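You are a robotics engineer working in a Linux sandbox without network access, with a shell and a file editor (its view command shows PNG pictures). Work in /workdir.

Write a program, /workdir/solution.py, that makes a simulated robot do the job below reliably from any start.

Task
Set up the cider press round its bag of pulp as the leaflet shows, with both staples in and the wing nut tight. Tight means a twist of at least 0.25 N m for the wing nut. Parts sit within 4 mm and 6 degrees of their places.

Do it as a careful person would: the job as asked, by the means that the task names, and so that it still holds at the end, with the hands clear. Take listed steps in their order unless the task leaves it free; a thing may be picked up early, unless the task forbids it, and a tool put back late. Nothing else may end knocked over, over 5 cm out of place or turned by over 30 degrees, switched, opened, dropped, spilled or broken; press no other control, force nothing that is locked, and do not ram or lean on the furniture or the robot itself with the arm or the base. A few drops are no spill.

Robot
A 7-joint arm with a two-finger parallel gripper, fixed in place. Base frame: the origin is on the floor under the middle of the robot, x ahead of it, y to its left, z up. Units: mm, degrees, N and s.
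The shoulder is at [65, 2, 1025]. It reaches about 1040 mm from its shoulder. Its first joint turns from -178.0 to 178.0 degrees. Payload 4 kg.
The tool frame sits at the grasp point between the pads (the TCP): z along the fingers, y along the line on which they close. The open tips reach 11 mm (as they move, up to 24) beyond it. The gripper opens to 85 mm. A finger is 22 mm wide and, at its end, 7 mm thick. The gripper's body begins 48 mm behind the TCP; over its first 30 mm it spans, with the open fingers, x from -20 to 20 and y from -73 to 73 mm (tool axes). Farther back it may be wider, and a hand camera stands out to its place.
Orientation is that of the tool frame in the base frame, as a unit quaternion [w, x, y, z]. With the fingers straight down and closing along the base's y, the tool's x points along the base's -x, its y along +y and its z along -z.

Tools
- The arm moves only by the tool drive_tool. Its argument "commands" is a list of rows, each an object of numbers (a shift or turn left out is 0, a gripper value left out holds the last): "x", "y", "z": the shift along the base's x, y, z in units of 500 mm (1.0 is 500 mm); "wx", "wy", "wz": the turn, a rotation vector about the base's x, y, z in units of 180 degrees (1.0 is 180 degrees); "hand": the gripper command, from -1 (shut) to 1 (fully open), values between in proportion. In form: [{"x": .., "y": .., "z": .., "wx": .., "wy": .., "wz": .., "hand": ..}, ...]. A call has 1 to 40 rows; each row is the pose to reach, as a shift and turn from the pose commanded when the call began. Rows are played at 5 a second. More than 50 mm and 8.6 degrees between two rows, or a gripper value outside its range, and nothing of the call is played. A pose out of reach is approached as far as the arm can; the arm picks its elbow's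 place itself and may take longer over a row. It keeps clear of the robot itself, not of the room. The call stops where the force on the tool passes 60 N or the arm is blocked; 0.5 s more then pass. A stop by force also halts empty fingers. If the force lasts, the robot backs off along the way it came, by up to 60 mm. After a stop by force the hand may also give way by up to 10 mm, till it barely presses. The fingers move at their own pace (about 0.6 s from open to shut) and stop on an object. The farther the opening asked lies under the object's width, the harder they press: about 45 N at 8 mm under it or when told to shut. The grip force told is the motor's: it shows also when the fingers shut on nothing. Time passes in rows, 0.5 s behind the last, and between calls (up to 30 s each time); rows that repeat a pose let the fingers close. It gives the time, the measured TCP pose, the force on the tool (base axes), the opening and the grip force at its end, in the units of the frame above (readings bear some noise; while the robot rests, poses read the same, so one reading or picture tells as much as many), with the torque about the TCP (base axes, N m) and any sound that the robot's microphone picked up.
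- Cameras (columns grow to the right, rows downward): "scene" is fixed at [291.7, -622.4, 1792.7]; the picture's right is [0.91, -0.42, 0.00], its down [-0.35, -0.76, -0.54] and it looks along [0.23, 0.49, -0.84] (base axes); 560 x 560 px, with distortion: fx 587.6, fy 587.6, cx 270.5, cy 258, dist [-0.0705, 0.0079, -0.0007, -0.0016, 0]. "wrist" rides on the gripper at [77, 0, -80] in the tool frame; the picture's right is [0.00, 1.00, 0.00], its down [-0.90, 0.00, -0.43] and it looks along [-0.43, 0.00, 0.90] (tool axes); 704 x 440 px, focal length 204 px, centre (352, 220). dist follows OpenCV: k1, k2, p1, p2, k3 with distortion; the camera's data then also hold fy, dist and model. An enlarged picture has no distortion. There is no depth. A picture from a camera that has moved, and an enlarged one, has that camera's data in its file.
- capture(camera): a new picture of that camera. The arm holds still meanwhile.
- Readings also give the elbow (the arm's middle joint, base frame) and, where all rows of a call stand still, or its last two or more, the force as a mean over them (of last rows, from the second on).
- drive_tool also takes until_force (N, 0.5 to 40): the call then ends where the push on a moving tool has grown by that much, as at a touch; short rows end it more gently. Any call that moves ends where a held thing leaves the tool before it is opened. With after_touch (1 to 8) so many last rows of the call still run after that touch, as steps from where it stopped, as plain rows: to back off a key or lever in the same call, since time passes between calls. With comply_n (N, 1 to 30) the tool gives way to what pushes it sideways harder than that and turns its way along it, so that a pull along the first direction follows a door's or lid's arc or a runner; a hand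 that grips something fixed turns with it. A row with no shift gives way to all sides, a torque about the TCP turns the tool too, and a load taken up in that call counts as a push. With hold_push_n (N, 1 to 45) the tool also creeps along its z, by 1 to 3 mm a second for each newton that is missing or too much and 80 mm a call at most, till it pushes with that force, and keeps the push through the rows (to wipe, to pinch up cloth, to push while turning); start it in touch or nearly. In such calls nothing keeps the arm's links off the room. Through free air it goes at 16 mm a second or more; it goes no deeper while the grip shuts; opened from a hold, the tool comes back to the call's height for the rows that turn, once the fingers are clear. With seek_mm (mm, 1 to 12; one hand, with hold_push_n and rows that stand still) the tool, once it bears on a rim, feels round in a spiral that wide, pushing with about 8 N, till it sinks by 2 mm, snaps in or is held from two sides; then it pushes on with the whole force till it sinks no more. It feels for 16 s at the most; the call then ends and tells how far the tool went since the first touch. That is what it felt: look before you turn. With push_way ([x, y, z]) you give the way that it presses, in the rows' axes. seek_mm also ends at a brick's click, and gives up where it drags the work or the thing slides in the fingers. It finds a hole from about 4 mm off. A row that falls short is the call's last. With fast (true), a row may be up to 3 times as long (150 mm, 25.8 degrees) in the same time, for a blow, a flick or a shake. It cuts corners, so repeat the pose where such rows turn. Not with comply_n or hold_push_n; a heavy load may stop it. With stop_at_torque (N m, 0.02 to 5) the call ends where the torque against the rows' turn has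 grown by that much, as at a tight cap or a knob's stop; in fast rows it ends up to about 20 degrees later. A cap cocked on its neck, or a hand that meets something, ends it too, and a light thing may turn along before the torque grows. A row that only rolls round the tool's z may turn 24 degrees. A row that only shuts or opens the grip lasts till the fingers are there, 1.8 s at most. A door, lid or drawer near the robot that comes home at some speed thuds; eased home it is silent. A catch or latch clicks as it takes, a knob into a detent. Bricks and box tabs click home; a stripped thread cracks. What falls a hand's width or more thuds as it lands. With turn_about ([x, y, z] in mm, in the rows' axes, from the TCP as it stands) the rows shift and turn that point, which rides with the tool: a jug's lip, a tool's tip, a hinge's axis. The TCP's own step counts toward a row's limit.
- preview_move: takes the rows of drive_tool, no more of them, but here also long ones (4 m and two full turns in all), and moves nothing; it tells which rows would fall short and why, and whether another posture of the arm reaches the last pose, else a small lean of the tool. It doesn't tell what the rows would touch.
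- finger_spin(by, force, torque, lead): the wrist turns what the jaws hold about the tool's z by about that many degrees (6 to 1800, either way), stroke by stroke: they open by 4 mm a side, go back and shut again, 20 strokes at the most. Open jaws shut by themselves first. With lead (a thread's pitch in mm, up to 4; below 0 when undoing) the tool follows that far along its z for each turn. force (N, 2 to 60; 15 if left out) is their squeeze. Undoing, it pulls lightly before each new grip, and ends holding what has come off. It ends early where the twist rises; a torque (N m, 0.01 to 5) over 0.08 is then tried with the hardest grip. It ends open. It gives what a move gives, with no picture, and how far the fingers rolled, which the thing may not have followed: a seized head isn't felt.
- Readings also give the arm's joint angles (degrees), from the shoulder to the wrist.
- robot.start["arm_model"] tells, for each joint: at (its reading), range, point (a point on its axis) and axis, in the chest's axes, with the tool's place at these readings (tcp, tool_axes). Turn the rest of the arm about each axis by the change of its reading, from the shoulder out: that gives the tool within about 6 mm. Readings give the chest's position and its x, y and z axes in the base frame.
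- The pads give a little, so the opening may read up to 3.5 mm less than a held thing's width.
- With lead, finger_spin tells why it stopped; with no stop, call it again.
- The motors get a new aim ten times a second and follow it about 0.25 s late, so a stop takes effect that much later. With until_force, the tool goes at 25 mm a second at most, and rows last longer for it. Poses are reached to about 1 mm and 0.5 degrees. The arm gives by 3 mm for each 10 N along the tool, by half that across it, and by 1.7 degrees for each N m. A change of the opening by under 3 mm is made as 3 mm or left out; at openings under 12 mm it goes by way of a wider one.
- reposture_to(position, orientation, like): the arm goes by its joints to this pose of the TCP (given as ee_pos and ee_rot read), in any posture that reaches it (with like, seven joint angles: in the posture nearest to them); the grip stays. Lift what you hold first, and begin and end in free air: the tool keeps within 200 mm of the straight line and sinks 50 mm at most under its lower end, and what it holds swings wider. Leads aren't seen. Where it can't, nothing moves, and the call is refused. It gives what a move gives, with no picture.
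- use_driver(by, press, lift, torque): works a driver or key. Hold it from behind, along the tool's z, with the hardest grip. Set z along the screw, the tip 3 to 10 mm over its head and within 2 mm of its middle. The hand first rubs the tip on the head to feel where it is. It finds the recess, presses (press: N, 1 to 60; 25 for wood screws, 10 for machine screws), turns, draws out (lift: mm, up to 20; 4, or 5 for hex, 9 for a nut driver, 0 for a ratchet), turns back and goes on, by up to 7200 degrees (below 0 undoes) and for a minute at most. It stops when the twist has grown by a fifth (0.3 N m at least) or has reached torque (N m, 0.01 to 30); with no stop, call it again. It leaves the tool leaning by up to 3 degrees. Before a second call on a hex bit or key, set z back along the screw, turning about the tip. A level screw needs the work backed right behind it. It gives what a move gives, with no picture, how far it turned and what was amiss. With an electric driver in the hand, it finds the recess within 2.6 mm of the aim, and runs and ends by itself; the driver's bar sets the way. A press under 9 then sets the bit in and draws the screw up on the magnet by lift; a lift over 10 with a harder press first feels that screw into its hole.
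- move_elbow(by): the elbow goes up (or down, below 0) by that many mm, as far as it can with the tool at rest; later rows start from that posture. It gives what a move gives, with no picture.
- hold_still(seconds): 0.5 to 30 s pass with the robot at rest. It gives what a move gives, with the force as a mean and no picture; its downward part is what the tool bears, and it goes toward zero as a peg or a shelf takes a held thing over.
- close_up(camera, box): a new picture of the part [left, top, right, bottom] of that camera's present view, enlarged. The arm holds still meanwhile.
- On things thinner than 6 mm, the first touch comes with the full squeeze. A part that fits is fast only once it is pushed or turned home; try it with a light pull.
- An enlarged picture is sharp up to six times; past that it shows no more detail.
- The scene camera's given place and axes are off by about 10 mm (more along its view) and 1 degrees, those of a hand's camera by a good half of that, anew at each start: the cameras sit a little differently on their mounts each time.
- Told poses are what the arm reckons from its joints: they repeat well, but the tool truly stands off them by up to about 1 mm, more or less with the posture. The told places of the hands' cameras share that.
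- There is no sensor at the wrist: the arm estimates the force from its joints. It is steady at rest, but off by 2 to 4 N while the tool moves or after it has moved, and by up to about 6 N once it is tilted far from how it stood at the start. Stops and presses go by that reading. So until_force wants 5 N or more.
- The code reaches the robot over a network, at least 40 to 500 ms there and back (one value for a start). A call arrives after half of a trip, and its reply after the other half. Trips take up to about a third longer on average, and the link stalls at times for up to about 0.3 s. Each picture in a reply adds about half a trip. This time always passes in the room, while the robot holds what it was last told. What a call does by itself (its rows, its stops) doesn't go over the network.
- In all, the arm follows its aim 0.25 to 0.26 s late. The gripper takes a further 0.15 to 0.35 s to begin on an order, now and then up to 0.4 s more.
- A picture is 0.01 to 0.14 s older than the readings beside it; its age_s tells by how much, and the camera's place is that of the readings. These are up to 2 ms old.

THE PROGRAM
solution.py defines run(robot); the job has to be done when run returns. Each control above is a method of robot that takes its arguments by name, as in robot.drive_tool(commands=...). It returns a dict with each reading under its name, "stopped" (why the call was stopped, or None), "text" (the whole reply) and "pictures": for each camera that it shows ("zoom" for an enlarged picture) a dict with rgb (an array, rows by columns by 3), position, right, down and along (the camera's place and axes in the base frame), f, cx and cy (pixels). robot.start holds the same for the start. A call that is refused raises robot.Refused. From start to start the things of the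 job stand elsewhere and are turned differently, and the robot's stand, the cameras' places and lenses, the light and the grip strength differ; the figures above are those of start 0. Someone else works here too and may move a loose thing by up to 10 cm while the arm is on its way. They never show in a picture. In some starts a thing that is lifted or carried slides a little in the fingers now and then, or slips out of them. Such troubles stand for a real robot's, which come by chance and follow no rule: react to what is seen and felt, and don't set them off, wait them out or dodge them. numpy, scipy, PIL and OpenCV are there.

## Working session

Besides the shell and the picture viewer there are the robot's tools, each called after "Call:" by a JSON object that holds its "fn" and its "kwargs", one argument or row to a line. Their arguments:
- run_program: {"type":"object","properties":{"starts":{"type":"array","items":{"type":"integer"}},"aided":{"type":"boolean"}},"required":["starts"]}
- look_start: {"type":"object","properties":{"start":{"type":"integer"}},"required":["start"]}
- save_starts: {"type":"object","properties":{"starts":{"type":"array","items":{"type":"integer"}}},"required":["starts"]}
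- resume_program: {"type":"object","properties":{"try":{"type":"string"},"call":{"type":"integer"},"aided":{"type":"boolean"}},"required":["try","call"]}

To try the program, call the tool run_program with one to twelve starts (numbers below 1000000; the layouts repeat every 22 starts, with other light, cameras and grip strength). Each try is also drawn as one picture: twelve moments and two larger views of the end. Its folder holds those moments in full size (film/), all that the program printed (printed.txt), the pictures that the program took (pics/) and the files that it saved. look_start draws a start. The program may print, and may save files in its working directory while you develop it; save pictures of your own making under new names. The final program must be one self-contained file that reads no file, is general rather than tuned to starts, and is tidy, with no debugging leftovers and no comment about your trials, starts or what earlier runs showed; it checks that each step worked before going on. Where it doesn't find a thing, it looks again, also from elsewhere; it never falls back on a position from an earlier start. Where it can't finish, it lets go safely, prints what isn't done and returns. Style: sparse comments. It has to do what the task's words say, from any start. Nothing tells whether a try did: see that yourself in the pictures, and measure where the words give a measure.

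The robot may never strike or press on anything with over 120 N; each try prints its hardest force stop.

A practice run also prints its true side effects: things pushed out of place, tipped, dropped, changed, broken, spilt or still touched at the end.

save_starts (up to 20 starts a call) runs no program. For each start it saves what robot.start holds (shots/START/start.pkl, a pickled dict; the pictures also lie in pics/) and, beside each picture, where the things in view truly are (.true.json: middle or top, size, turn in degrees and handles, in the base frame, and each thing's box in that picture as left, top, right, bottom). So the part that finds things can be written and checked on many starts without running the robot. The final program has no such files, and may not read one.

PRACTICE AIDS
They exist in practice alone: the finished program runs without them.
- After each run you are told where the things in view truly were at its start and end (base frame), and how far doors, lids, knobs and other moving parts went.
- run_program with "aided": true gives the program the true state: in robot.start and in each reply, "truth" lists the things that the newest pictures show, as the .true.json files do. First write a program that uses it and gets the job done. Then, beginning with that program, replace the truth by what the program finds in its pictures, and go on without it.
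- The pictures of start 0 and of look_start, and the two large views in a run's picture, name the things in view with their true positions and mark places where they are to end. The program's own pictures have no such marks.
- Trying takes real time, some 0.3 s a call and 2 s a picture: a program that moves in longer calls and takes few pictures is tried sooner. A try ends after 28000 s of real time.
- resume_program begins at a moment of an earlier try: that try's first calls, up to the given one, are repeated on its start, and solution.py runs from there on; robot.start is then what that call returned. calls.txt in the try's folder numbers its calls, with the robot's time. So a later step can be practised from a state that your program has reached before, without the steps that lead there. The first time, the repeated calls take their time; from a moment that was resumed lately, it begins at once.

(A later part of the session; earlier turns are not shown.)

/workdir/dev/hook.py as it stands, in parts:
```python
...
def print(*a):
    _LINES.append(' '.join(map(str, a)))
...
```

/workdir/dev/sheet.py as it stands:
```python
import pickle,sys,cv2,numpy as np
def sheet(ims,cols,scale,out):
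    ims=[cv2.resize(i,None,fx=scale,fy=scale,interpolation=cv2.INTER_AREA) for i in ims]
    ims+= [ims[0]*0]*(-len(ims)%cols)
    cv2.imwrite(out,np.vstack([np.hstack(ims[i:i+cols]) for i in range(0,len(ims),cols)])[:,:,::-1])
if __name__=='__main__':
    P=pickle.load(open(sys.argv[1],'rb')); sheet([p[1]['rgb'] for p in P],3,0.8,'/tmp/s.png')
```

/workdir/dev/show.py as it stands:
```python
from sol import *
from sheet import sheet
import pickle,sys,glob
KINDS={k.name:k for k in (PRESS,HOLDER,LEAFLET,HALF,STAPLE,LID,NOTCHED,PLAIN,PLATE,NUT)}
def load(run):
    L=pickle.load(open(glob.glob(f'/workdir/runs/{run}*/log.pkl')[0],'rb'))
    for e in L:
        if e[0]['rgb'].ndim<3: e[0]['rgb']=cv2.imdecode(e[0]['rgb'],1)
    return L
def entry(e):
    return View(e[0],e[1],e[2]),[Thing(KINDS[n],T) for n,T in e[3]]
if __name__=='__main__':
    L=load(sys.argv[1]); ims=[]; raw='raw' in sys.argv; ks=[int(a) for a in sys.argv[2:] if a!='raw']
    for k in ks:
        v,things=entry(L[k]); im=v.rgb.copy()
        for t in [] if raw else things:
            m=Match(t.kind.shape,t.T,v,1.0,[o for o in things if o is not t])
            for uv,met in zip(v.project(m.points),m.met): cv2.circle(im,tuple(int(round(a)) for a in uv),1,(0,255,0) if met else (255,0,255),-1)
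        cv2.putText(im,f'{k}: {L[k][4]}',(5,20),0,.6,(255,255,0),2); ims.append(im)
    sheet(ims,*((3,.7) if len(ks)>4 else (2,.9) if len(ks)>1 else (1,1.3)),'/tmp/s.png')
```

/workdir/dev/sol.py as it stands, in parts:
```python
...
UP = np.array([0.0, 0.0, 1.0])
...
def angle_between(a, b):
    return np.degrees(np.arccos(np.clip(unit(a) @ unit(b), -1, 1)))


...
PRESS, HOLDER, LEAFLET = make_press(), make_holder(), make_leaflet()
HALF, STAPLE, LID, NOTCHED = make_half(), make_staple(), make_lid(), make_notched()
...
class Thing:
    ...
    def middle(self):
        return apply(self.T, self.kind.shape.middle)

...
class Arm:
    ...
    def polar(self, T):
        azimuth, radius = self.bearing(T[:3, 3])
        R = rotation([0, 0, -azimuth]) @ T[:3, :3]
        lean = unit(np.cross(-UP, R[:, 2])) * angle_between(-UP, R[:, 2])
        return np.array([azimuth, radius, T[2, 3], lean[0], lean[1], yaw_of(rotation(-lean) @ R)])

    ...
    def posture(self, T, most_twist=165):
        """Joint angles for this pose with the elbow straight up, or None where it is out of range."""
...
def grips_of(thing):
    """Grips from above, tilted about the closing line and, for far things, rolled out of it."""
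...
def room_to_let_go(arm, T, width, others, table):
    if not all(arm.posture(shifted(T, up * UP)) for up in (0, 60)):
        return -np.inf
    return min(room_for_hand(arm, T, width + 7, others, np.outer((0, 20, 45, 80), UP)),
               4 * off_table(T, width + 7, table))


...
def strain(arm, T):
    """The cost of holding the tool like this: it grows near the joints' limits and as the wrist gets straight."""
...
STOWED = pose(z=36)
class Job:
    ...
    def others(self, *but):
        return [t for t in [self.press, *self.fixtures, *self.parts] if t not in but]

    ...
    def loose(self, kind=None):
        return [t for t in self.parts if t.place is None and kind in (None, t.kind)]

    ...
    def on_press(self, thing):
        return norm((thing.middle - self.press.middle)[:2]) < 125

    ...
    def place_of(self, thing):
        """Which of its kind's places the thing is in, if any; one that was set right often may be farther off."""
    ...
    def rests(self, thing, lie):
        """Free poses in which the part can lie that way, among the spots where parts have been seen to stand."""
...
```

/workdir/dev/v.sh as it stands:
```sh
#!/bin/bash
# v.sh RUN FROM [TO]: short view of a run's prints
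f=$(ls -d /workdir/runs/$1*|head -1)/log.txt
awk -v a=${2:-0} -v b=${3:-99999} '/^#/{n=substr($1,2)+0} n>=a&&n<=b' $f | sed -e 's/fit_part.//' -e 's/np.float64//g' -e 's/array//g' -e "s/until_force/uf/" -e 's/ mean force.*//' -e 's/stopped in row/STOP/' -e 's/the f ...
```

```bash
cd /workdir/dev; W=200 ./v.sh 020_start9 158 215 | grep -v "fit \(notched\|half lid\|plain\|press\|wing\)" | grep -v "look_round" | cut -c1-190 | head -70; python3 show.py 020_start1 38 39
```

```text
 fit staple 0.74 moved [-0.9 0.6 -0.4] [-0.2 -1.2 -0.6] at [708.2 -163.3 744.2] yaw 151.1 tilt 96.1
 fit staple 0.71 moved [-0.5 1. -0. ] [-0. -0. 0.8] at [708.6 -162.9 742.7] yaw 152.4 tilt 90.0
 drift [0.2 0.3 -0.5]
 drift [0.5 0.6 -0.5]
 drift [0.1 0. -0.4]
 plan staple [708.6 -162.9 742.7] cost inf None 0.0s
 plan staple [708.6 -162.9 742.7] cost 4.07 (([0. , 21.9, 15. ]), 50, ([-12.6, 673.4, 764.6, -0. , -0. , -105. ]), ([18.6, 627.2, 764.6, 0. , 0. , -18.6])) 0.0s
 plan staple [673.2 200.1 742.7] cost inf None 0.0s
 plan staple [708.6 -162.9 742.7] cost 4.07 (([0. , 21.9, 15. ]), 50, ([-12.6, 673.4, 764.6, -0. , -0. , -105. ]), ([17.3, 628.3, 764.6, -0. , 0. , 27.7])) 0.0s
 plan staple [673.2 200.1 742.7] cost inf None 0.0s
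 plan staple [708.6 -162.9 742.7] cost 4.08 (([0. , 21.9, 15. ]), 50, ([-12.6, 673.4, 764.6, -0. , -0. , -105. ]), ([19.6, 636.7, 764.6, 0. , 0. , -64.6])) 0.0s
 plan staple [673.2 200.1 742.7] cost inf None 0.1s
 plan staple [708.6 -162.9 742.7] cost 4.08 (([0. , 21.9, 15. ]), 50, ([-12.6, 673.4, 764.6, -0. , -0. , -105. ]), ([16.5, 639.4, 764.6, -0. , 0. , 73.5])) 0.0s
 plan staple [673.2 200.1 742.7] cost inf None 0.1s
 plan staple [708.6 -162.9 742.7] cost 4.14 (([0. , 21.9, 15. ]), 50, ([-12.6, 673.4, 764.6, -0. , -0. , -105. ]), ([19.6, 651.1, 764.6, 0. , -0. , -109.6])) 0.0s
 plan staple [673.2 200.1 742.7] cost inf None 0.0s
 plan staple [708.6 -162.9 742.7] cost 4.17 (([0. , 21.9, 15. ]), 50, ([-12.6, 673.4, 764.6, -0. , -0. , -105. ]), ([16.6, 653.7, 764.6, -0. , -0. , 118.4])) 0.0s
 plan staple [673.2 200.1 742.7] cost inf None 0.0s
 plan staple [708.6 -162.9 742.7] cost 4.02 (([0. , 21.9, 15. ]), 50, ([-12.6, 673.4, 764.6, -0. , -0. , 75. ]), ([17.6, 662.9, 764.6, -0. , -0. , -17.6])) 0.1s
 plan staple [673.2 200.1 742.7] cost inf None 0.0s
 plan staple [708.6 -162.9 742.7] cost 4.02 (([0. , 21.9, 15. ]), 50, ([-12.6, 673.4, 764.6, -0. , -0. , 75. ]), ([18.8, 661.8, 764.6, 0. , -0. , 26.2])) 0.1s
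 plan staple [673.2 200.1 742.7] cost inf None 0.0s
#159 t398 work/advance/nudge/travel/go/go n20 p[750.6 -147.5 848.4] F[-1. -0.4 2.1] M[0.08, 0.09, 0.09] gap 0.0 gf 24.1 q[-12 69 2 24 -2 87 -2] 
#160 t402 work/advance/nudge/ease n17 {'uf': 8} p[751.8 -147.3 768.8] F[-0.7 1.4 0.3] M[-0.19, -0.01, -0.04] gap 0.0 gf 23.8 q[-12 72 2 31 -2 76 -1] 
#161 t406 work/advance/nudge/ease n16 {'uf': 12} p[682. -173.3 769.7] F[0.5 0.5 2.8] M[0.1, 0.13, 0.08] gap 0.0 gf 24.6 q[-15 61 1 57 -2 61 3] 
#162 t409 work/advance/nudge/go/go n11 p[682.1 -173.3 848.7] F[-0.5 0.7 -0.2] M[0.03, -0.04, 0.05] gap 0.0 gf 25.3 q[-15 56 1 53 -2 71 2] 
 search plain block 0.00 None
 fit staple 0.31 moved [-3.3 2.3 -0.9] [-0.5 0.2 -1.9] at [701.9 3. 868. ] yaw 88.0 tilt 0.6
 fit staple 0.31 moved [1.2 3.6 -1.2] [0.8 0.8 -0.8] at [498.8 -174.9 769.8] yaw 89.3 tilt 1.1
 hunt staple 0.68 [660. -162. 742.] lie 1; 0.44 [645. -163. 765.] lie 0; 0.34 [658. -177. 768.] lie 0 3s TRUE [([656.0, -165.0, 744.0], -22.0, 90), ([522.0, 0.0, 870.0], -91.0, 0)]
 fit staple 0.68 moved [-2.6 -0.5 3. ] [-1.6 1.9 -1.2] at [657.9 -162.7 745.3] yaw 157.6 tilt 93.6
 fit staple 0.68 moved [-2.3 -0.9 0. ] [0. -0. -1.] at [658.2 -163.1 742.7] yaw 157.7 tilt 90.0
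 drift [0.3 0.3 -0.6]
 drift [0.3 0.5 -0.1]
 drift [0.5 -0.2 -0.5]
 plan staple [658.2 -163.1 742.7] cost inf None 0.1s
 plan staple [658.2 -163.1 742.7] cost 4.65 (([0. , 21.9, 15. ]), 50, ([-13.5, 622.6, 764.6, -0. , -0. , -98.8]), ([18.6, 627.2, 764.6, -0. , -0. , -18.6])) 0.1s
 plan staple [673.2 200.1 742.7] cost inf None 0.0s
 plan staple [658.2 -163.1 742.7] cost 4.65 (([0. , 21.9, 15. ]), 50, ([-13.5, 622.6, 764.6, -0. , -0. , -98.8]), ([17.3, 628.3, 764.6, 0. , -0. , 27.7])) 0.1s
 plan staple [673.2 200.1 742.7] cost inf None 0.0s
 plan staple [658.2 -163.1 742.7] cost 4.66 (([0. , 21.9, 15. ]), 50, ([-13.5, 622.6, 764.6, -0. , -0. , -98.8]), ([19.6, 636.7, 764.6, -0. , -0. , -64.6])) 0.1s
 plan staple [673.2 200.1 742.7] cost inf None 0.1s
 plan staple [658.2 -163.1 742.7] cost 4.66 (([0. , 21.9, 15. ]), 50, ([-13.5, 622.6, 764.6, -0. , -0. , -98.8]), ([16.5, 639.4, 764.6, 0. , -0. , 73.5])) 0.1s
 plan staple [673.2 200.1 742.7] cost inf None 0.1s
 plan staple [658.2 -163.1 742.7] cost 4.73 (([0. , 21.9, 15. ]), 50, ([-13.5, 622.6, 764.6, -0. , -0. , -98.8]), ([19.6, 651.1, 764.6, -0. , 0. , -109.6])) 0.1s
 plan staple [673.2 200.1 742.7] cost inf None 0.0s
 plan staple [658.2 -163.1 742.7] cost 4.75 (([0. , 21.9, 15. ]), 50, ([-13.5, 622.6, 764.6, -0. , -0. , -98.8]), ([16.6, 653.7, 764.6, 0. , 0. , 118.4])) 0.1s
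 plan staple [673.2 200.1 742.7] cost inf None 0.0s
 plan staple [658.2 -163.1 742.7] cost 4.91 (([0. , 21.9, 15. ]), 50, ([-13.5, 622.6, 764.6, -0. , -0. , -98.8]), ([21.8, 552.5, 764.6, -0. , -0. , -21.8])) 0.1s
 plan staple [591.9 204.9 742.7] cost inf None 0.0s
 plan staple [658.2 -163.1 742.7] cost 4.91 (([0. , 21.9, 15. ]), 50, ([-13.5, 622.6, 764.6, -0. , -0. , -98.8]), ([20.3, 552.9, 764.6, 0. , -0. , 24.7])) 0.1s
 plan staple [591.9 204.9 742.7] cost inf None 0.0s
#175 t444 work/advance/nudge/travel/go/go n19 p[699.6 -147.6 848.7] F[-1.1 -0.3 1.8] M[0.06, -0.04, 0.14] gap 0.0 gf 24.8 q[-12 58 2 49 -2 73 -1] 
#176 t448 work/advance/nudge/ease n17 {'uf': 8} p[700.5 -148. 768.4] F[-0.8 0.3 1.3] M[-0.05, -0.06, 0.08] gap 0.0 gf 24.3 q[-12 63 2 53 -2 64 -1] 
#177 t453 work/advance/nudge/ease n16 {'uf': 12} p[630.1 -174.4 768.1] F[-0.4 0.6 1.9] M[0.01, 0.11, 0.08] gap 0.0 gf 24.5 q[-16 55 2 72 -2 53 3] 
#178 t456 work/advance/nudge/go/go n11 p[630.6 -173.9 848.3] F[-1.1 -0.7 0.1] M[0.12, -0.06, -0.06] gap 0.0 gf 24.3 q[-16 49 2 69 -1 62 2] 
 search plain block 0.00 None
 fit staple 0.30 moved [3.2 3.2 -1.4] [0.2 -0.6 -0.4] at [708.3 4. 867.5] yaw 89.5 tilt 0.6
 fit staple 0.27 moved [-2.6 0.8 0.8] [0.7 -0. -0. ] at [494.9 -177.7 771.8] yaw 90.1 tilt 0.7
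 hunt staple 0.66 [610. -160. 743.] lie 1; 0.48 [605. -158. 743.] lie 1; 0.45 [615. -178. 743.] lie 1 3s TRUE [([606.0, -163.0, 744.0], -26.0, 90), ([522.0, 0.0, 870.0], -91.0, 0)]
 fit staple 0.71 moved [-2.7 -1.7 0.2] [0.8 1.7 -0.1] at [607.7 -162. 743. ] yaw 154.6 tilt 91.2
 fit staple 0.68 moved [-2.4 -0.6 0. ] [0. -0. 0.1] at [607.9 -160.9 742.7] yaw 154.6 tilt 90.0
 drift [0.1 0.2 -0.6]
 drift [0.4 0.7 -0.6]
 drift [0.1 -0.3 -0.7]
 plan staple [607.9 -160.9 742.7] cost inf None 0.1s
 plan staple [607.9 -160.9 742.7] cost 5.80 (([0. , 22.8, 12.7]), 50, ([-14.7, 573.9, 765.6, 7.9, -1.5, -100.6]), ([18.5, 629.3, 765.6, 2.5, 7.6, -18.5])) 0.2s
 plan staple [673.2 200.1 742.7] cost inf None 0.0s
 plan staple [607.9 -160.9 742.7] cost 5.80 (([0. , 22.8, 12.7]), 50, ([-14.7, 573.9, 765.6, 7.9, -1.5, -100.6]), ([17.4, 630.3, 765.6, -3.7, 7.1, 27.6])) 0.2s
 plan staple [673.2 200.1 742.7] cost inf None 0.0s
```

View /tmp/s.png

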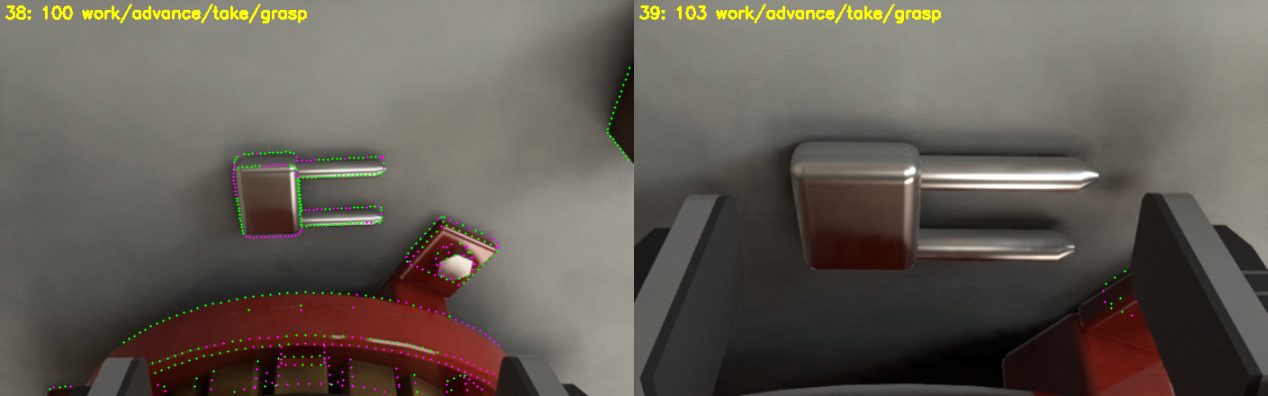

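```bash
cd /workdir/dev; cat t_tip.py; cat > st.py <<'E'
from show import *
np.set_printoptions(suppress=True,precision=1,linewidth=160)
class R: pass
def state(run,k):
    L=load(run); s=int(glob.glob(f'/workdir/runs/{run}*')[0].split('start')[1])%22
    r=R(); r.start=pickle.load(open(f'../shots/{s}/start.pkl','rb')); j=Job(r)
    v,th=entry(L[k]); j.press=th[0]; j.mount=L[k][2]
    j.fixtures=[t for t in th if t.kind in (HOLDER,LEAFLET)]; j.parts=[t for t in th[1:] if t not in j.fixtures]
    for t in j.parts:
        if j.on_press(t): t.place=j.place_of(t)
        for h in j.fixtures:
            if t.kind is STAPLE and h.kind is HOLDER and norm((h.T@STOWED-t.T)[:3,3])<3: t.holder=h
    j.trodden=[t.middle[:2] for t in entry(L[16])[1]+th if t.kind is not LEAFLET]
    return j,L
E
cat > /tmp/d.py <<'E'
from st import *
j,L=state('020_start9',int(sys.argv[1]))
for t in j.others(): print(t.kind.name,t.middle,t.place,t.lie)
st=j.loose(STAPLE)[0]; arm=j.arm; print(arm.upper,arm.fore,arm.hand)
for goal,_,_ in j.rests(st,0):
  for g in grips_of(st):
    if g.width==32:
        T=goal@g.T; lean=angle_between(T[:3,2],-UP)
        if lean<68 and g.T[1,1]>=0 and g.T[0,1]>0:
            print(goal[:2,3],arm.polar(T),np.array(arm.posture(T,180) or []),round(strain(arm,T),1), arm.posture(T) and round(room_to_let_go(arm,T,32,j.others(st),j.table),1))
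E
./v.sh 020_start9 150 158 | grep pic | tail -1; cp /tmp/d.py d.py; python3 d.py 60
```

```text
from t_plan import *
import collections
KS={'half':HALF,'staple':STAPLE,'lid':LID,'notched':NOTCHED,'plain':PLAIN,'plate':PLATE,'nut':NUT}
def advance(j,kind):
    for k in STEPS[:STEPS.index(kind)]:
        t=j.loose(k)[0]; t.place=len(j.placed(k)); t.T=j.press.T@k.places[t.place]; t.holder=None
def trial(s,kind,lie,rng,verbose=False):
    j=world(s); advance(j,kind)
    ts=j.loose(kind); t=ts[rng.integers(len(ts))]
    for o in ts:
        if o is not t: o.place=0; o.T=j.press.T@kind.places[0]; o.holder=None
    t.holder=None; p0=t.middle[:2]
    for _ in range(200):
        f=rng.uniform(0,1)**2; p=p0+f*(j.press.middle[:2]-p0)+rng.normal(0,30,2)
        t.T=pose(*p,740,rng.uniform(0,360))@kind.rests[lie]
        if gap_between(kind.shape.skin,t.T,j.others(t))>1 and not j.on_press(t) and p[0]>345: break
    out=[f'r{j.arm.bearing(t.middle)[1]:.0f} gap{gap_between(kind.shape.skin,t.T,j.others(t)):.0f}']
    for _ in range(6):
        try: grip,goal,thing,final=j.choose(kind)
        except Trouble: return False,out+['NONE']
        if grip is None:
            class Done(Exception): pass
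            def tr(*a,**k):
                raise Done(sys._getframe(1).f_locals['way'])
            j.travel=tr
            try: j.nudge(t)
            except Done as e: t.T=shifted(t.T,60*e.args[0]); out.append('PUSH'); continue
            except Trouble: return False,out+['NOPUSH']
        if final: return True,out
        t.T=goal; l=t.lie; lean=angle_between(goal[2,:3],kind.rests[0][2,:3])
        if lean<=kind.righting+.1: l=0
        out.append(f'->{l}'+(f'({lean:.0f})' if l==0 and lean>1 else '')+f' c{grip.cost:.0f}')
        if kind is STAPLE and l==0: t.holder=min(j.fixtures,key=lambda h:norm(h.middle-t.middle))
        elif l==0: t.T=pose(*t.middle[:2],740,yaw_of(t.T))@kind.rests[0]
    return False,out+['LOOP']
if __name__=='__main__':
    n=int(sys.argv[1])
    for name in sys.argv[2:]:
        kind=KS[name]
        for lie in range(1,len(kind.rests)):
            rng=np.random.default_rng(lie); t0=time.time()
            res=[trial(int(rng.integers(22)),kind,lie,rng) for _ in range(n)]
            print(name,lie,f'{sum(r[0] for r in res)}/{n} {(time.time()-t0)/n:.0f}s','| ok:',' ; '.join(' '.join(r[1][1:]) for r in res if r[0])[:130],'| bad:',' ; '.join(' '.join(r[1]) for r in res if not r[0])[:200],flush=True)
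#158 pic60 ance/find_lost/hunt/look_round/look_down
press [613.6   0.8 848.7] None 0
leaflet [932.2 277.7 871. ] None 0
staple holder [497.2 179.7 756.6] None 0
staple holder [ 497.5 -178.6  756.8] None 0
basket half [616.2  42.5 821.3] 0 0
basket half [615.1 -41.  821. ] 1 0
half lid [ 522.8 -418.6  755.7] None 0
half lid [ 598.7 -293.7  755.7] None 0
notched block [532.8 389.1 751.7] None 0
notched block [569.7 286.7 751.8] None 0
plain block [678.4 330.3 750.7] None 0
pressure plate [ 562.6 -515.9  749.7] None 0
wing nut [ 829.6 -274.4  756.7] None 0
staple [525.8   0.8 865.7] 0 0
staple [ 708.6 -162.9  742.7] None 1
420.76404343815676 314.45480628873844 309.50080775351785
[497.2 179.7] [ 23.5 451.2 796.3 -26.4 -60.5 156.5] [] inf None
[497.2 179.7] [ 23.2 449.5 796.2 -16.7 -64.1 161.9] [] inf None
[497.2 179.7] [ 23.  448.1 796.1  -6.6 -66.6 167.4] [] inf None
[497.2 179.7] [ 23.4 451.7 798.3 -23.2 -53.2 156.5] [] inf None
[497.2 179.7] [ 23.2 450.  798.2 -14.  -56.6 161.2] [] inf None
[497.2 179.7] [ 23.  448.6 798.   -4.6 -59.2 165.9] [] inf None
[497.2 179.7] [ 23.4 452.6 800.2 -19.9 -45.8 156.5] [] inf None
[497.2 179.7] [ 23.2 450.9 800.1 -11.2 -49.2 160.5] [] inf None
[497.2 179.7] [ 22.9 449.5 799.8  -2.3 -51.8 164.5] [] inf None
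[497.2 179.7] [ 23.3 454.  801.8 -16.7 -38.5 156.6] [  40.6   40.2    0.   138.9  -41.4  -41.3 -179. ] inf None
[497.2 179.7] [ 23.1 452.2 801.7  -8.4 -41.8 159.9] [] inf None
[497.2 179.7] [ 22.9 450.7 801.3   0.2 -44.4 163.2] [] inf None
[497.2 179.7] [ 23.2 455.7 803.2 -13.5 -31.2 156.7] [  36.2   35.3    0.   133.4  -49.9  -25.7 -164.4] inf 3.3
[497.2 179.7] [ 23.  454.  803.1  -5.5 -34.4 159.4] [ 28.7  35.1   0.  137.8 -18.  -27.9 172.3] inf None
[497.2 179.7] [ 22.8 452.4 802.7   2.8 -37.  162.1] [ 19.8  36.4   0.  140.5   7.8 -34.1 157.1] inf 0.4
[497.2 179.7] [ 21.3 494.3 796.3  24.1  61.5 -21.4] [] inf None
[497.2 179.7] [ 21.5 495.9 796.2  14.7  64.6 -16.4] [] inf None
[497.2 179.7] [ 21.7 497.2 796.    5.1  66.8 -11.4] [] inf None
[497.2 179.7] [ 21.3 493.8 798.3  21.2  54.  -21.4] [] inf None
[497.2 179.7] [ 21.5 495.4 798.2  12.3  57.1 -17.2] [] inf None
[497.2 179.7] [ 21.8 496.8 798.    3.3  59.3 -12.9] [] inf None
[497.2 179.7] [ 21.4 492.8 800.2  18.3  46.6 -21.5] [] inf None
[497.2 179.7] [ 21.6 494.5 800.1   9.8  49.5 -17.9] [] inf None
[497.2 179.7] [ 21.8 495.9 799.8   1.2  51.9 -14.4] [] inf None
[497.2 179.7] [ 21.4 491.5 801.8  15.4  39.1 -21.5] [ 15.1  71.8   0.   41.5 -10.6 107.4 -14.6] 0.0 -inf
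[497.2 179.7] [ 21.6 493.2 801.7   7.3  42.  -18.7] [] inf None
[497.2 179.7] [ 21.9 494.6 801.3  -1.   44.4 -15.8] [] inf None
[497.2 179.7] [ 21.5 489.7 803.2  12.5  31.6 -21.6] [ 15.9  63.9   0.   54.7  -8.9  94.3 -14.1] 0.0 3.3
[497.2 179.7] [ 21.7 491.4 803.1   4.6  34.5 -19.4] [ 19.7  66.1   0.   50.   -3.3  98.6 -16.8] 0.0 1.8
[497.2 179.7] [ 21.9 492.9 802.7  -3.3  37.  -17.1] [ 23.4  68.8   0.   45.2   2.3 103.1 -18.8] 0.0 0.4
[ 497.5 -178.6] [ -23.3  451.2  796.5   26.2  -60.6 -156.6] [] inf None
[ 497.5 -178.6] [ -23.6  451.3  796.4   35.5  -55.9 -151.1] [ -59.2   63.3    0.   138.1   61.2  -75.5 -163. ] inf -inf
[ 497.5 -178.6] [ -23.9  451.7  796.2   44.3  -50.2 -145.6] [ -62.3   61.6    0.   130.6   75.   -69.6 -174.1] inf None
[ 497.5 -178.6] [ -23.3  451.6  798.5   23.   -53.2 -156.6] [] inf None
[ 497.5 -178.6] [ -23.6  451.8  798.4   31.8  -48.9 -151.9] [ -55.5   54.8    0.   138.4   58.6  -64.6 -171.7] inf None
[ 497.5 -178.6] [ -23.9  452.1  798.2   40.2  -43.7 -147.1] [-59.   54.5   0.  130.8  74.8 -60.6 176.3] inf None
[ 497.5 -178.6] [ -23.2  452.6  800.4   19.8  -45.9 -156.7] [] inf None
[ 497.5 -178.6] [ -23.6  452.7  800.3   28.2  -41.8 -152.6] [-51.2  47.1   0.  136.7  59.  -52.3 177.6] inf None
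[ 497.5 -178.6] [ -23.8  453.   800.    36.3  -37.  -148.6] [-55.2  48.2   0.  129.4  77.7 -51.2 163.9] inf -1.7
[ 497.5 -178.6] [ -23.2  453.9  802.    16.5  -38.6 -156.7] [-40.4  40.1   0.  139.   41.  -41.3 179.2] inf None
[ 497.5 -178.6] [ -23.5  454.   801.9   24.7  -34.7 -153.4] [-46.7  41.    0.  133.2  64.5 -39.8 163.4] inf 0.3
[ 497.5 -178.6] [ -23.8  454.3  801.5   32.5  -30.3 -150. ] [-51.1  43.1   0.  126.3  85.3 -42.5 147.9] inf -1.1
[ 497.5 -178.6] [ -23.1  455.6  803.4   13.3  -31.3 -156.8] [-36.   35.2   0.  133.5  49.4 -25.6 164.7] inf 3.3
[ 497.5 -178.6] [ -23.4  455.7  803.3   21.2  -27.6 -154.1] [-42.2  36.9   0.  128.2  78.8 -29.  142.1] inf 1.8
[ 497.5 -178.6] [ -23.7  455.9  802.9   28.8  -23.4 -151.3] [-46.9  39.8   0.  122.  -80.9  36.  -53.1] 3.3 0.4
[ 497.5 -178.6] [-21.2 494.2 796.5 -23.9  61.5  21.2] [] inf None
[ 497.5 -178.6] [-20.9 494.2 796.4 -32.9  57.5  26.2] [] inf None
[ 497.5 -178.6] [-20.6 493.9 796.2 -41.4  52.7  31.1] [] inf None
[ 497.5 -178.6] [-21.2 493.7 798.5 -21.1  54.1  21.3] [] inf None
[ 497.5 -178.6] [-20.9 493.7 798.4 -29.5  50.3  25.4] [] inf None
[ 497.5 -178.6] [-20.7 493.5 798.2 -37.7  45.9  29.6] [] inf None
[ 497.5 -178.6] [-21.2 492.8 800.4 -18.2  46.6  21.3] [] inf None
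[ 497.5 -178.6] [-21.  492.8 800.2 -26.3  43.1  24.8] [] inf None
[ 497.5 -178.6] [-20.7 492.6 799.9 -34.2  39.   28.2] [ -7.3  76.5   0.   38.4  23.4 111.8  14.2] 0.1 -inf
[ 497.5 -178.6] [-21.3 491.4 802.  -15.3  39.1  21.4] [-15.   71.8   0.   41.5  10.5 107.4  14.5] 0.0 -inf
[ 497.5 -178.6] [-21.  491.5 801.9 -23.2  35.8  24.2] [-11.3  69.9   0.   46.4  16.  103.4  12.5] 0.1 0.3
[ 497.5 -178.6] [-20.8 491.3 801.5 -30.9  31.9  27. ] [-7.6 68.5  0.  51.3 21.4 99.6  9.8] 0.1 -1.1
[ 497.5 -178.6] [-21.4 489.7 803.4 -12.5  31.7  21.4] [-15.8  63.8   0.   54.7   8.9  94.4  13.9] 0.0 3.3
[ 497.5 -178.6] [-21.1 489.7 803.3 -20.1  28.4  23.6] [-11.9  62.4   0.   58.7  14.6  90.9  10.5] 0.1 1.8
[ 497.5 -178.6] [-20.8 489.6 802.9 -27.7  24.9  25.8] [-8.1 61.5  0.  62.6 20.5 87.8  6.4] 0.1 0.4
```

```bash
cd /workdir/dev; W=170 ./v.sh 020_start4 163 242 | grep -v "look_round\|travel\|back_off\|release/go\|grasp/go" | sed -e 's/work.advance.//' -e 's/ M\[.*\] gap/ gap/' -e 's/ gf .*q\[[^]]*\]//' | cut -c1-150
```

```text
#163 t388 k/advance/set_in_place/bring/carry/go/go n21 p[564.9 -75.5 972.8] F[1.1 -0.8 -2.3] gap 24.1 
#164 pic57 /advance/set_in_place/bring/inspect_hold
 fit notched block 0.87 moved [0.2 0.2 -0.1] [0. -0.2 -0.1] at [564.1 -50.1 953.8] yaw 89.8 tilt 0.7
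#165 t392 set_in_place/bring/ease n15 {'uf': 8} p[542.4 -76.6 924.4] F[0.4 -1.2 0.7] gap 24.1 
#166 pic58 /advance/set_in_place/bring/inspect_hold
 fit notched block 0.88 moved [-0. -0.1 0.1] [0. -0.1 -0.1] at [541.6 -50.7 906.1] yaw 90.3 tilt 0.2
 drift [-0.1 0.2 -0.3]
#167 t396 set_in_place/lower/ease n13 {'uf': 7} p[543.3 -76.4 910. ] F[0.9 2.5 1.2] gap 24.1 STOP 12:
#168 t398 set_in_place/release n4 p[543.3 -76.4 910.1] F[1.3 2.4 0.8] gap 30.7 
#171 pic59 set_in_place
 drift [0.1 0.2 -0.6]
 fit notched block 0.86 moved [0.5 -0.1 0.7] [0.2 -0.2 -0.2] at [542.7 -50.5 891.2] yaw 89.8 tilt 0.3
 fit notched block 0.86 moved [-0. -0.3 0.4] [-0.7 -0.6 0.1] at [486.5 -50.8 890.5] yaw -89.8 tilt 0.7
 plan plain block [357.7 -18.8 752.2] cost 10.99 (([48.8, -2.4, 36.2]), 42, ([5.8, 296.8, 776.4, -23.8, 8.3, 88.1]), ([-8.7, 508.9, 934.4, 4.5, 24.8, 
 plan plain block [383.7 274.9 752.2] cost 1.96 (([33., 0., 34.]), 42, ([42.8, 451.9, 774.2, -0. , -0. , -146.8]), ([-3.6, 422.1, 932.2, -0. , -0. , 3
#173 pic60 take/grasp
 fit plain block 0.72 moved [0. -0.5 -0. ] [-0. 0. -0.5] at [383.7 274.4 752.2] yaw 75.4 tilt 0.0
#175 t419 take/grasp/ease n15 {'uf': 10} p[392.8 307.1 773.8] F[2.3 0.8 0.6] gap 42.0 
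#176 pic61 take/grasp
 fit plain block 0.66 moved [0.3 -0.7 -0. ] [-0. -0. 0.5] at [384. 273.7 752.2] yaw 75.9 tilt 0.0
#177 t421 take/grasp n4 p[393. 307.3 774.1] F[2.4 0.8 0.6] gap 24.1 
#178 t422 take/go/go n7 p[393.2 307.1 824.7] F[0. -0.1 -1.2] gap 24.1 
#179 t427 k/advance/set_in_place/bring/carry/go/go n18 p[480.1 -4.3 977.6] F[0.6 1. 0.9] gap 24.1 
#180 pic62 /advance/set_in_place/bring/inspect_hold
 fit plain block 0.83 moved [-1. 0.1 1.2] [0.4 -0.9 0.3] at [512.7 -4.7 954.6] yaw 179.4 tilt 1.2
#181 t431 set_in_place/bring/ease n13 {'uf': 8} p[482. -26.3 947.5] F[-0.2 0.1 0. ] gap 24.1 
#182 pic63 /advance/set_in_place/bring/inspect_hold
 fit plain block 0.83 moved [0. -0.1 0.2] [0.7 -0.1 -0. ] at [515.1 -26.6 924.8] yaw -179.6 tilt 0.6
 drift [0.2 -0.2 -0.5]
 fit notched block 0.73 moved [0.4 -0.2 0.3] [0.2 0.4 -0.2] at [543.3 -51.2 891.6] yaw 89.6 tilt 0.4
 fit notched block 0.86 moved [-0.2 -0.3 0.5] [0.5 0.6 -0.1] at [486.5 -51.5 891.1] yaw -89.9 tilt 0.2
#183 t434 set_in_place/lower/ease n13 {'uf': 7} p[481.7 -26.8 932.5] F[0.7 0.1 1.7] gap 24.1 STOP 12
#184 t438 set_in_place/square_up/ease n20 {'uf': 7} p[481.7 -26.3 932.3] F[-0.3 -1.4 5.5] gap 24.1 
#185 t440 set_in_place/release n4 p[481.5 -26.4 932.5] F[0.3 -1.2 -0.3] gap 30.7 
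#188 pic64 set_in_place
 drift [-0. -0. -0.7]
 fit plain block 0.83 moved [-0.3 -0.5 -1.1] [0.6 1.3 -0.7] at [513.9 -27.1 908.4] yaw 179.3 tilt 1.3
 plan plain block [357.7 -18.8 752.2] cost 10.97 (([48.8, -2.4, 36.2]), 42, ([5.8, 296.8, 776.4, -23.8, 8.3, 88.1]), ([-8.7, 508.9, 934.4, 4.5, 24.8, 
 plan plain block [357.7 -18.8 752.2] cost 8.10 (([52.9, 0. , 33.7]), 42, ([6.6, 294.5, 773.9, -40. , 0.7, 89.1]), ([-37.8, 575.8, 773.9, 31.6, 24.5, 
 plan plain block [515. -299.8 752.2] cost 1.82 (([-33., 0., 34.]), 42, ([-30.4, 527.6, 774.2, 0. , -0. , -59.6]), ([-10. , 427.8, 932.2, -0. , -0. , 
#190 pic65 take/grasp
 fit plain block 0.64 moved [1. -1.5 -0. ] [0. 0. -0.] at [358.7 -20.4 752.2] yaw 95.6 tilt 0.0
#192 t462 take/grasp/ease n15 {'uf': 10} p[357.5 29.5 776.7] F[0.1 1.9 1.2] gap 42.0 
#193 pic66 take/grasp
 fit plain block 0.80 moved [-0.2 -0. -0. ] [0. -0. 0.2] at [358.5 -20.4 752.2] yaw 95.8 tilt 0.0
#194 t464 take/grasp n4 p[357.5 29.6 777. ] F[0.2 1.4 2.5] gap 24.4 
#195 t466 take/go/go n7 p[357.2 28.6 827.2] F[2.2 1.2 0.3] gap 24.4 
#196 t470 k/advance/set_in_place/bring/carry/go/go n20 p[559.9 -97.9 993. ] F[2.8 -0.4 -1.3] gap 24.4 
#197 pic67 /advance/set_in_place/bring/inspect_hold
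 fit plain block 0.66 moved [-1.2 -1.1 -0.3] [0.8 -0.5 1.1] at [508.6 -93.9 969.2] yaw -1.4 tilt 0.8
#198 t475 set_in_place/bring/ease n15 {'uf': 8} p[566.3 -77.7 950. ] F[-0.4 0.2 0.7] gap 24.4 
#199 pic68 /advance/set_in_place/bring/inspect_hold
 fit plain block 0.78 moved [0.4 -0.3 2. ] [2. 1.9 0.2] at [515.2 -74.5 923.6] yaw -0.9 tilt 2.8
 drift [-0.5 0.1 -0.9]
 fit notched block 0.89 moved [-0.3 -0.4 -0.5] [-0.2 -0.6 -0. ] at [542.3 -51.3 890.7] yaw 89.6 tilt 0.4
 fit notched block 0.62 moved [0. 0.5 0.3] [-0.4 0.1 -0. ] at [485.8 -50.7 890.9] yaw -89.9 tilt 0.3
#200 t478 set_in_place/lower/ease n13 {'uf': 7} p[566.3 -76.9 934.4] F[0.2 -1.3 0.2] gap 24.1 STOP 13: 
#201 t480 set_in_place/release n4 p[566.3 -77. 934.4] F[0.4 -1.5 -0.7] gap 30.7 
#204 pic69 set_in_place
 drift [-0.1 -0. -0.7]
 fit plain block 0.47 moved [-1.7 -3.6 -2. ] [1.5 0.7 0.9] at [512.6 -78.8 907.5] yaw 0.4 tilt 1.7
 fit plain block 0.83 moved [-2.6 0.7 -2. ] [-0.6 -0.3 0.7] at [511.2 -26.5 906.4] yaw 179.9 tilt 1.0
!! TROUBLE the plain block is not in its place
 plan plain block [512.8 -78.7 908.2] cost 3.89 (([32.8, 0. , 34. ]), 42, ([-9.2, 492.3, 929.8, 1.5, 0.3, 9.7]), ([-8.7, 492.7, 932.2, 0.1, -0.7, 8.7]
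 plan plain block [511.3 -26.4 907.1] cost 3.64 (([44.7, 0. , 34.9]), 42, ([-3.7, 408. , 930.7, 0.4, -8. , 3.7]), ([-3.7, 410.5, 933.1, 0.5, -8.9, 3.7
#207 pic70 take/grasp
 fit plain block 0.83 moved [1.8 -0.9 -0.6] [0. -0.6 -0.6] at [513.2 -27.4 906.5] yaw 179.4 tilt 0.4
#209 t497 take/grasp/ease n15 {'uf': 10} p[469.3 -26.5 930.1] F[-1.5 2.2 0.1] gap 42.0 
#210 pic71 take/grasp
 fit plain block 0.86 moved [0.9 0.2 2. ] [-0.7 0.4 0.1] at [514.1 -27.2 908.5] yaw 179.5 tilt 1.1
#211 t498 take/grasp/ease n2 {'uf': 10} p[470.2 -26.3 932.2] F[0.6 1.4 -0.4] gap 42.0 
#212 t500 take/grasp n4 p[470.1 -26.1 932.3] F[1.4 1.1 -0.5] gap 24.1 
#213 t502 take/go/go n7 p[470.4 -26.2 981.9] F[-0.3 1.7 -0.3] gap 24.1 
#214 t504 k/advance/set_in_place/bring/carry/go/go n6 p[469.6 -4. 991.9] F[0.3 -0.8 1.9] gap 24.1 
#215 pic72 /advance/set_in_place/bring/inspect_hold
 fit plain block 0.84 moved [-0.1 -0.3 -0.1] [0.7 -0.2 -0.1] at [513.7 -4.5 968.7] yaw -179.6 tilt 0.4
#216 t508 set_in_place/bring/ease n15 {'uf': 8} p[471. -25.9 948. ] F[0.4 0.4 1.6] gap 24.1 
#217 pic73 /advance/set_in_place/bring/inspect_hold
 fit plain block 0.87 moved [0.1 0. 0.1] [0.1 0.3 0.1] at [515.2 -26.8 924.9] yaw 179.4 tilt 0.6
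 drift [0.1 -0.1 -0.7]
 fit notched block 0.77 moved [-0.2 -0. 1.1] [1.4 0.6 0.1] at [542.6 -51.4 892.1] yaw 89.7 tilt 1.6
 fit notched block 0.79 moved [-0.2 -0.4 -0.5] [-0.7 -1.1 -0. ] at [486.2 -51.3 890.6] yaw -90.0 tilt 1.4
#218 t511 set_in_place/lower/ease n13 {'uf': 7} p[469.9 -26.8 932.4] F[0.8 0.3 1.6] gap 24.1 STOP 12:
#219 t516 set_in_place/square_up/ease n20 {'uf': 7} p[470.4 -25.3 932.3] F[0.6 0.4 0.8] gap 24.1 STOP 1
#220 t518 set_in_place/release n4 p[470.4 -25.3 932.3] F[0.9 0.5 0.4] gap 30.7 
#223 pic74 set_in_place
 drift [-0.1 -0. -0.7]
 fit plain block 0.79 moved [0.3 0.8 -1.1] [1.2 0.2 -0.2] at [514.3 -25.9 908.4] yaw 179.8 tilt 1.2
 plan plain block [512.8 -78.7 908.2] cost 3.89 (([-44.6, 0. , 34.9]), 42, ([-11. , 416.3, 931.6, 3.1, -7.5, 11.4]), ([-10.3, 416.4, 933.1, 1.5, -8.6,
#225 pic75 take/grasp
 fit plain block 0.48 moved [3.1 -0.4 -0.3] [0.6 -0.3 -0.6] at [515.8 -79.1 908. ] yaw -0.1 tilt 2.2
#227 t531 take/grasp/ease n15 {'uf': 10} p[472.3 -79.4 931.2] F[-1.4 0.7 0.2] gap 42.0 
#228 pic76 take/grasp
 fit plain block 0.76 moved [1.7 0.3 -3.3] [1. 0.5 0.2] at [517.6 -78.8 904.7] yaw 0.1 tilt 3.3
#229 t532 take/grasp/ease n2 {'uf': 10} p[474.3 -80.3 928.7] F[-0.2 2.4 0.2] gap 42.0 
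#230 t534 take/grasp n4 p[474.3 -80.1 928.7] F[-0.1 2.6 0.2] gap 24.1 
#231 t536 take/go/go n7 p[474.1 -80.3 978.5] F[-0.1 1.3 -0.5] gap 24.1 
#232 t538 k/advance/set_in_place/bring/carry/go/go n6 p[470.5 -95.7 991.8] F[1.4 2.4 -0.2] gap 24.1 
#233 pic77 /advance/set_in_place/bring/inspect_hold
 fit plain block 0.85 moved [0.2 0.4 -5.3] [0.3 1.6 0.3] at [513.5 -95.8 974.2] yaw -0.1 tilt 1.8
#234 t542 set_in_place/bring/ease n15 {'uf': 8} p[471.6 -76. 943.5] F[0.1 1.5 0.4] gap 24.1 
#235 pic78 /advance/set_in_place/bring/inspect_hold
 fit plain block 0.85 moved [-0. 0.1 0.3] [-0.4 -0.4 -0.1] at [514.2 -76.5 924. ] yaw -0.4 tilt 0.6
 drift [0.1 0.1 -1. ]
 fit notched block 0.66 moved [-0.7 -3.9 0.2] [-2.4 -0.3 -2.7] at [542. -55.1 892. ] yaw 87.0 tilt 0.8
 fit notched block 0.80 moved [0.4 -3.4 0.1] [1.7 0.2 0.5] at [486.6 -54.5 890.4] yaw -89.5 tilt 1.1
#236 t546 set_in_place/lower/ease n16 {'uf': 7} p[470.8 -78.1 928.3] F[-2. 1. -0.4] gap 24.1 STOP 15:
#237 t548 set_in_place/release n4 p[470.9 -78.1 928.3] F[-1.5 0.9 -0.9] gap 30.7 
#240 pic79 set_in_place
 drift [0.1 -0.1 -0.7]
 fit plain block 0.85 moved [-0.2 0.2 -1.2] [0.7 1. -0.2] at [513.5 -78.8 908.3] yaw -0.5 tilt 1.2
 fit plain block 0.76 moved [0.4 -3.8 -1.6] [-0.7 1.7 -0.4] at [514.9 -29.7 906.7] yaw 179.3 tilt 1.9
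!! TROUBLE the plain block is not in its place
 plan plain block [513.5 -78.7 909.1] cost 3.47 (([-33.3, 0. , 34. ]), 34, ([-10.6, 428. , 931.6, 0.7, 0.1, 10.1]), ([-10.1, 427.5, 932.2, 0.1, -1. , 
```

```bash
cd /workdir/dev; python3 show.py 020_start4 68 69 75 78; cat > pt.py <<'E'
from show import *
L=load(sys.argv[1])
for k in map(int,sys.argv[3:]):
    print(k,L[k][4][:40],[(t['name'][:5],t['centre'],t['yaw'],t.get('tilt')) for t in L[k][5] or [] if any(n in t['name'] for n in sys.argv[2].split(','))])
E
python3 pt.py 020_start4 notched,plain 64 68 69 74 75 76 77 78 79
```

```text
64 188 work/advance/set_in_place [('notch', [487.0, -51.0, 891.0], 90.0, 0), ('plain', [515.0, -27.0, 910.0], 0.0, 0), ('notch', [543.0, -51.0, 891.0], -90.0, 0), ('plain', [359.0, -19.0, 752.0], -84.0, 0)]
68 199 /advance/set_in_place/bring/inspect_ [('notch', [487.0, -51.0, 891.0], 90.0, 0), ('plain', [515.0, -27.0, 910.0], 0.0, 0), ('notch', [543.0, -51.0, 891.0], -90.0, 0), ('plain', [518.0, -74.0, 925.0], 179.0, 4)]
69 204 work/advance/set_in_place [('notch', [487.0, -51.0, 891.0], 90.0, 0), ('plain', [515.0, -27.0, 910.0], 0.0, 0), ('notch', [543.0, -51.0, 891.0], -90.0, 0), ('plain', [517.0, -76.0, 913.0], -180.0, 15)]
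74 223 work/advance/set_in_place [('notch', [487.0, -51.0, 891.0], 90.0, 0), ('plain', [515.0, -26.0, 910.0], 0.0, 0), ('notch', [543.0, -51.0, 891.0], -90.0, 0), ('plain', [517.0, -76.0, 913.0], -180.0, 14)]
75 225 work/advance/take/grasp [('notch', [487.0, -51.0, 891.0], 90.0, 0), ('plain', [515.0, -26.0, 910.0], 0.0, 0), ('notch', [543.0, -51.0, 891.0], -90.0, 0), ('plain', [517.0, -76.0, 913.0], -180.0, 14)]
76 228 work/advance/take/grasp [('notch', [487.0, -51.0, 891.0], 90.0, 0), ('plain', [515.0, -26.0, 910.0], 0.0, 0), ('notch', [543.0, -51.0, 891.0], -90.0, 0), ('plain', [517.0, -76.0, 913.0], -180.0, 14)]
77 233 /advance/set_in_place/bring/inspect_ [('notch', [488.0, -54.0, 891.0], 91.0, 0), ('plain', [515.0, -30.0, 910.0], -1.0, 0), ('notch', [542.0, -55.0, 891.0], -93.0, 0), ('plain', [514.0, -96.0, 975.0], 180.0, 2)]
78 235 /advance/set_in_place/bring/inspect_ [('notch', [488.0, -54.0, 891.0], 91.0, 0), ('plain', [515.0, -30.0, 910.0], -1.0, 0), ('notch', [542.0, -55.0, 891.0], -93.0, 0), ('plain', [515.0, -76.0, 926.0], 180.0, 1)]
79 240 work/advance/set_in_place [('notch', [488.0, -54.0, 891.0], 91.0, 0), ('plain', [515.0, -30.0, 910.0], -1.0, 0), ('notch', [543.0, -55.0, 891.0], -93.0, 0), ('plain', [514.0, -78.0, 910.0], 179.0, 0)]
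```

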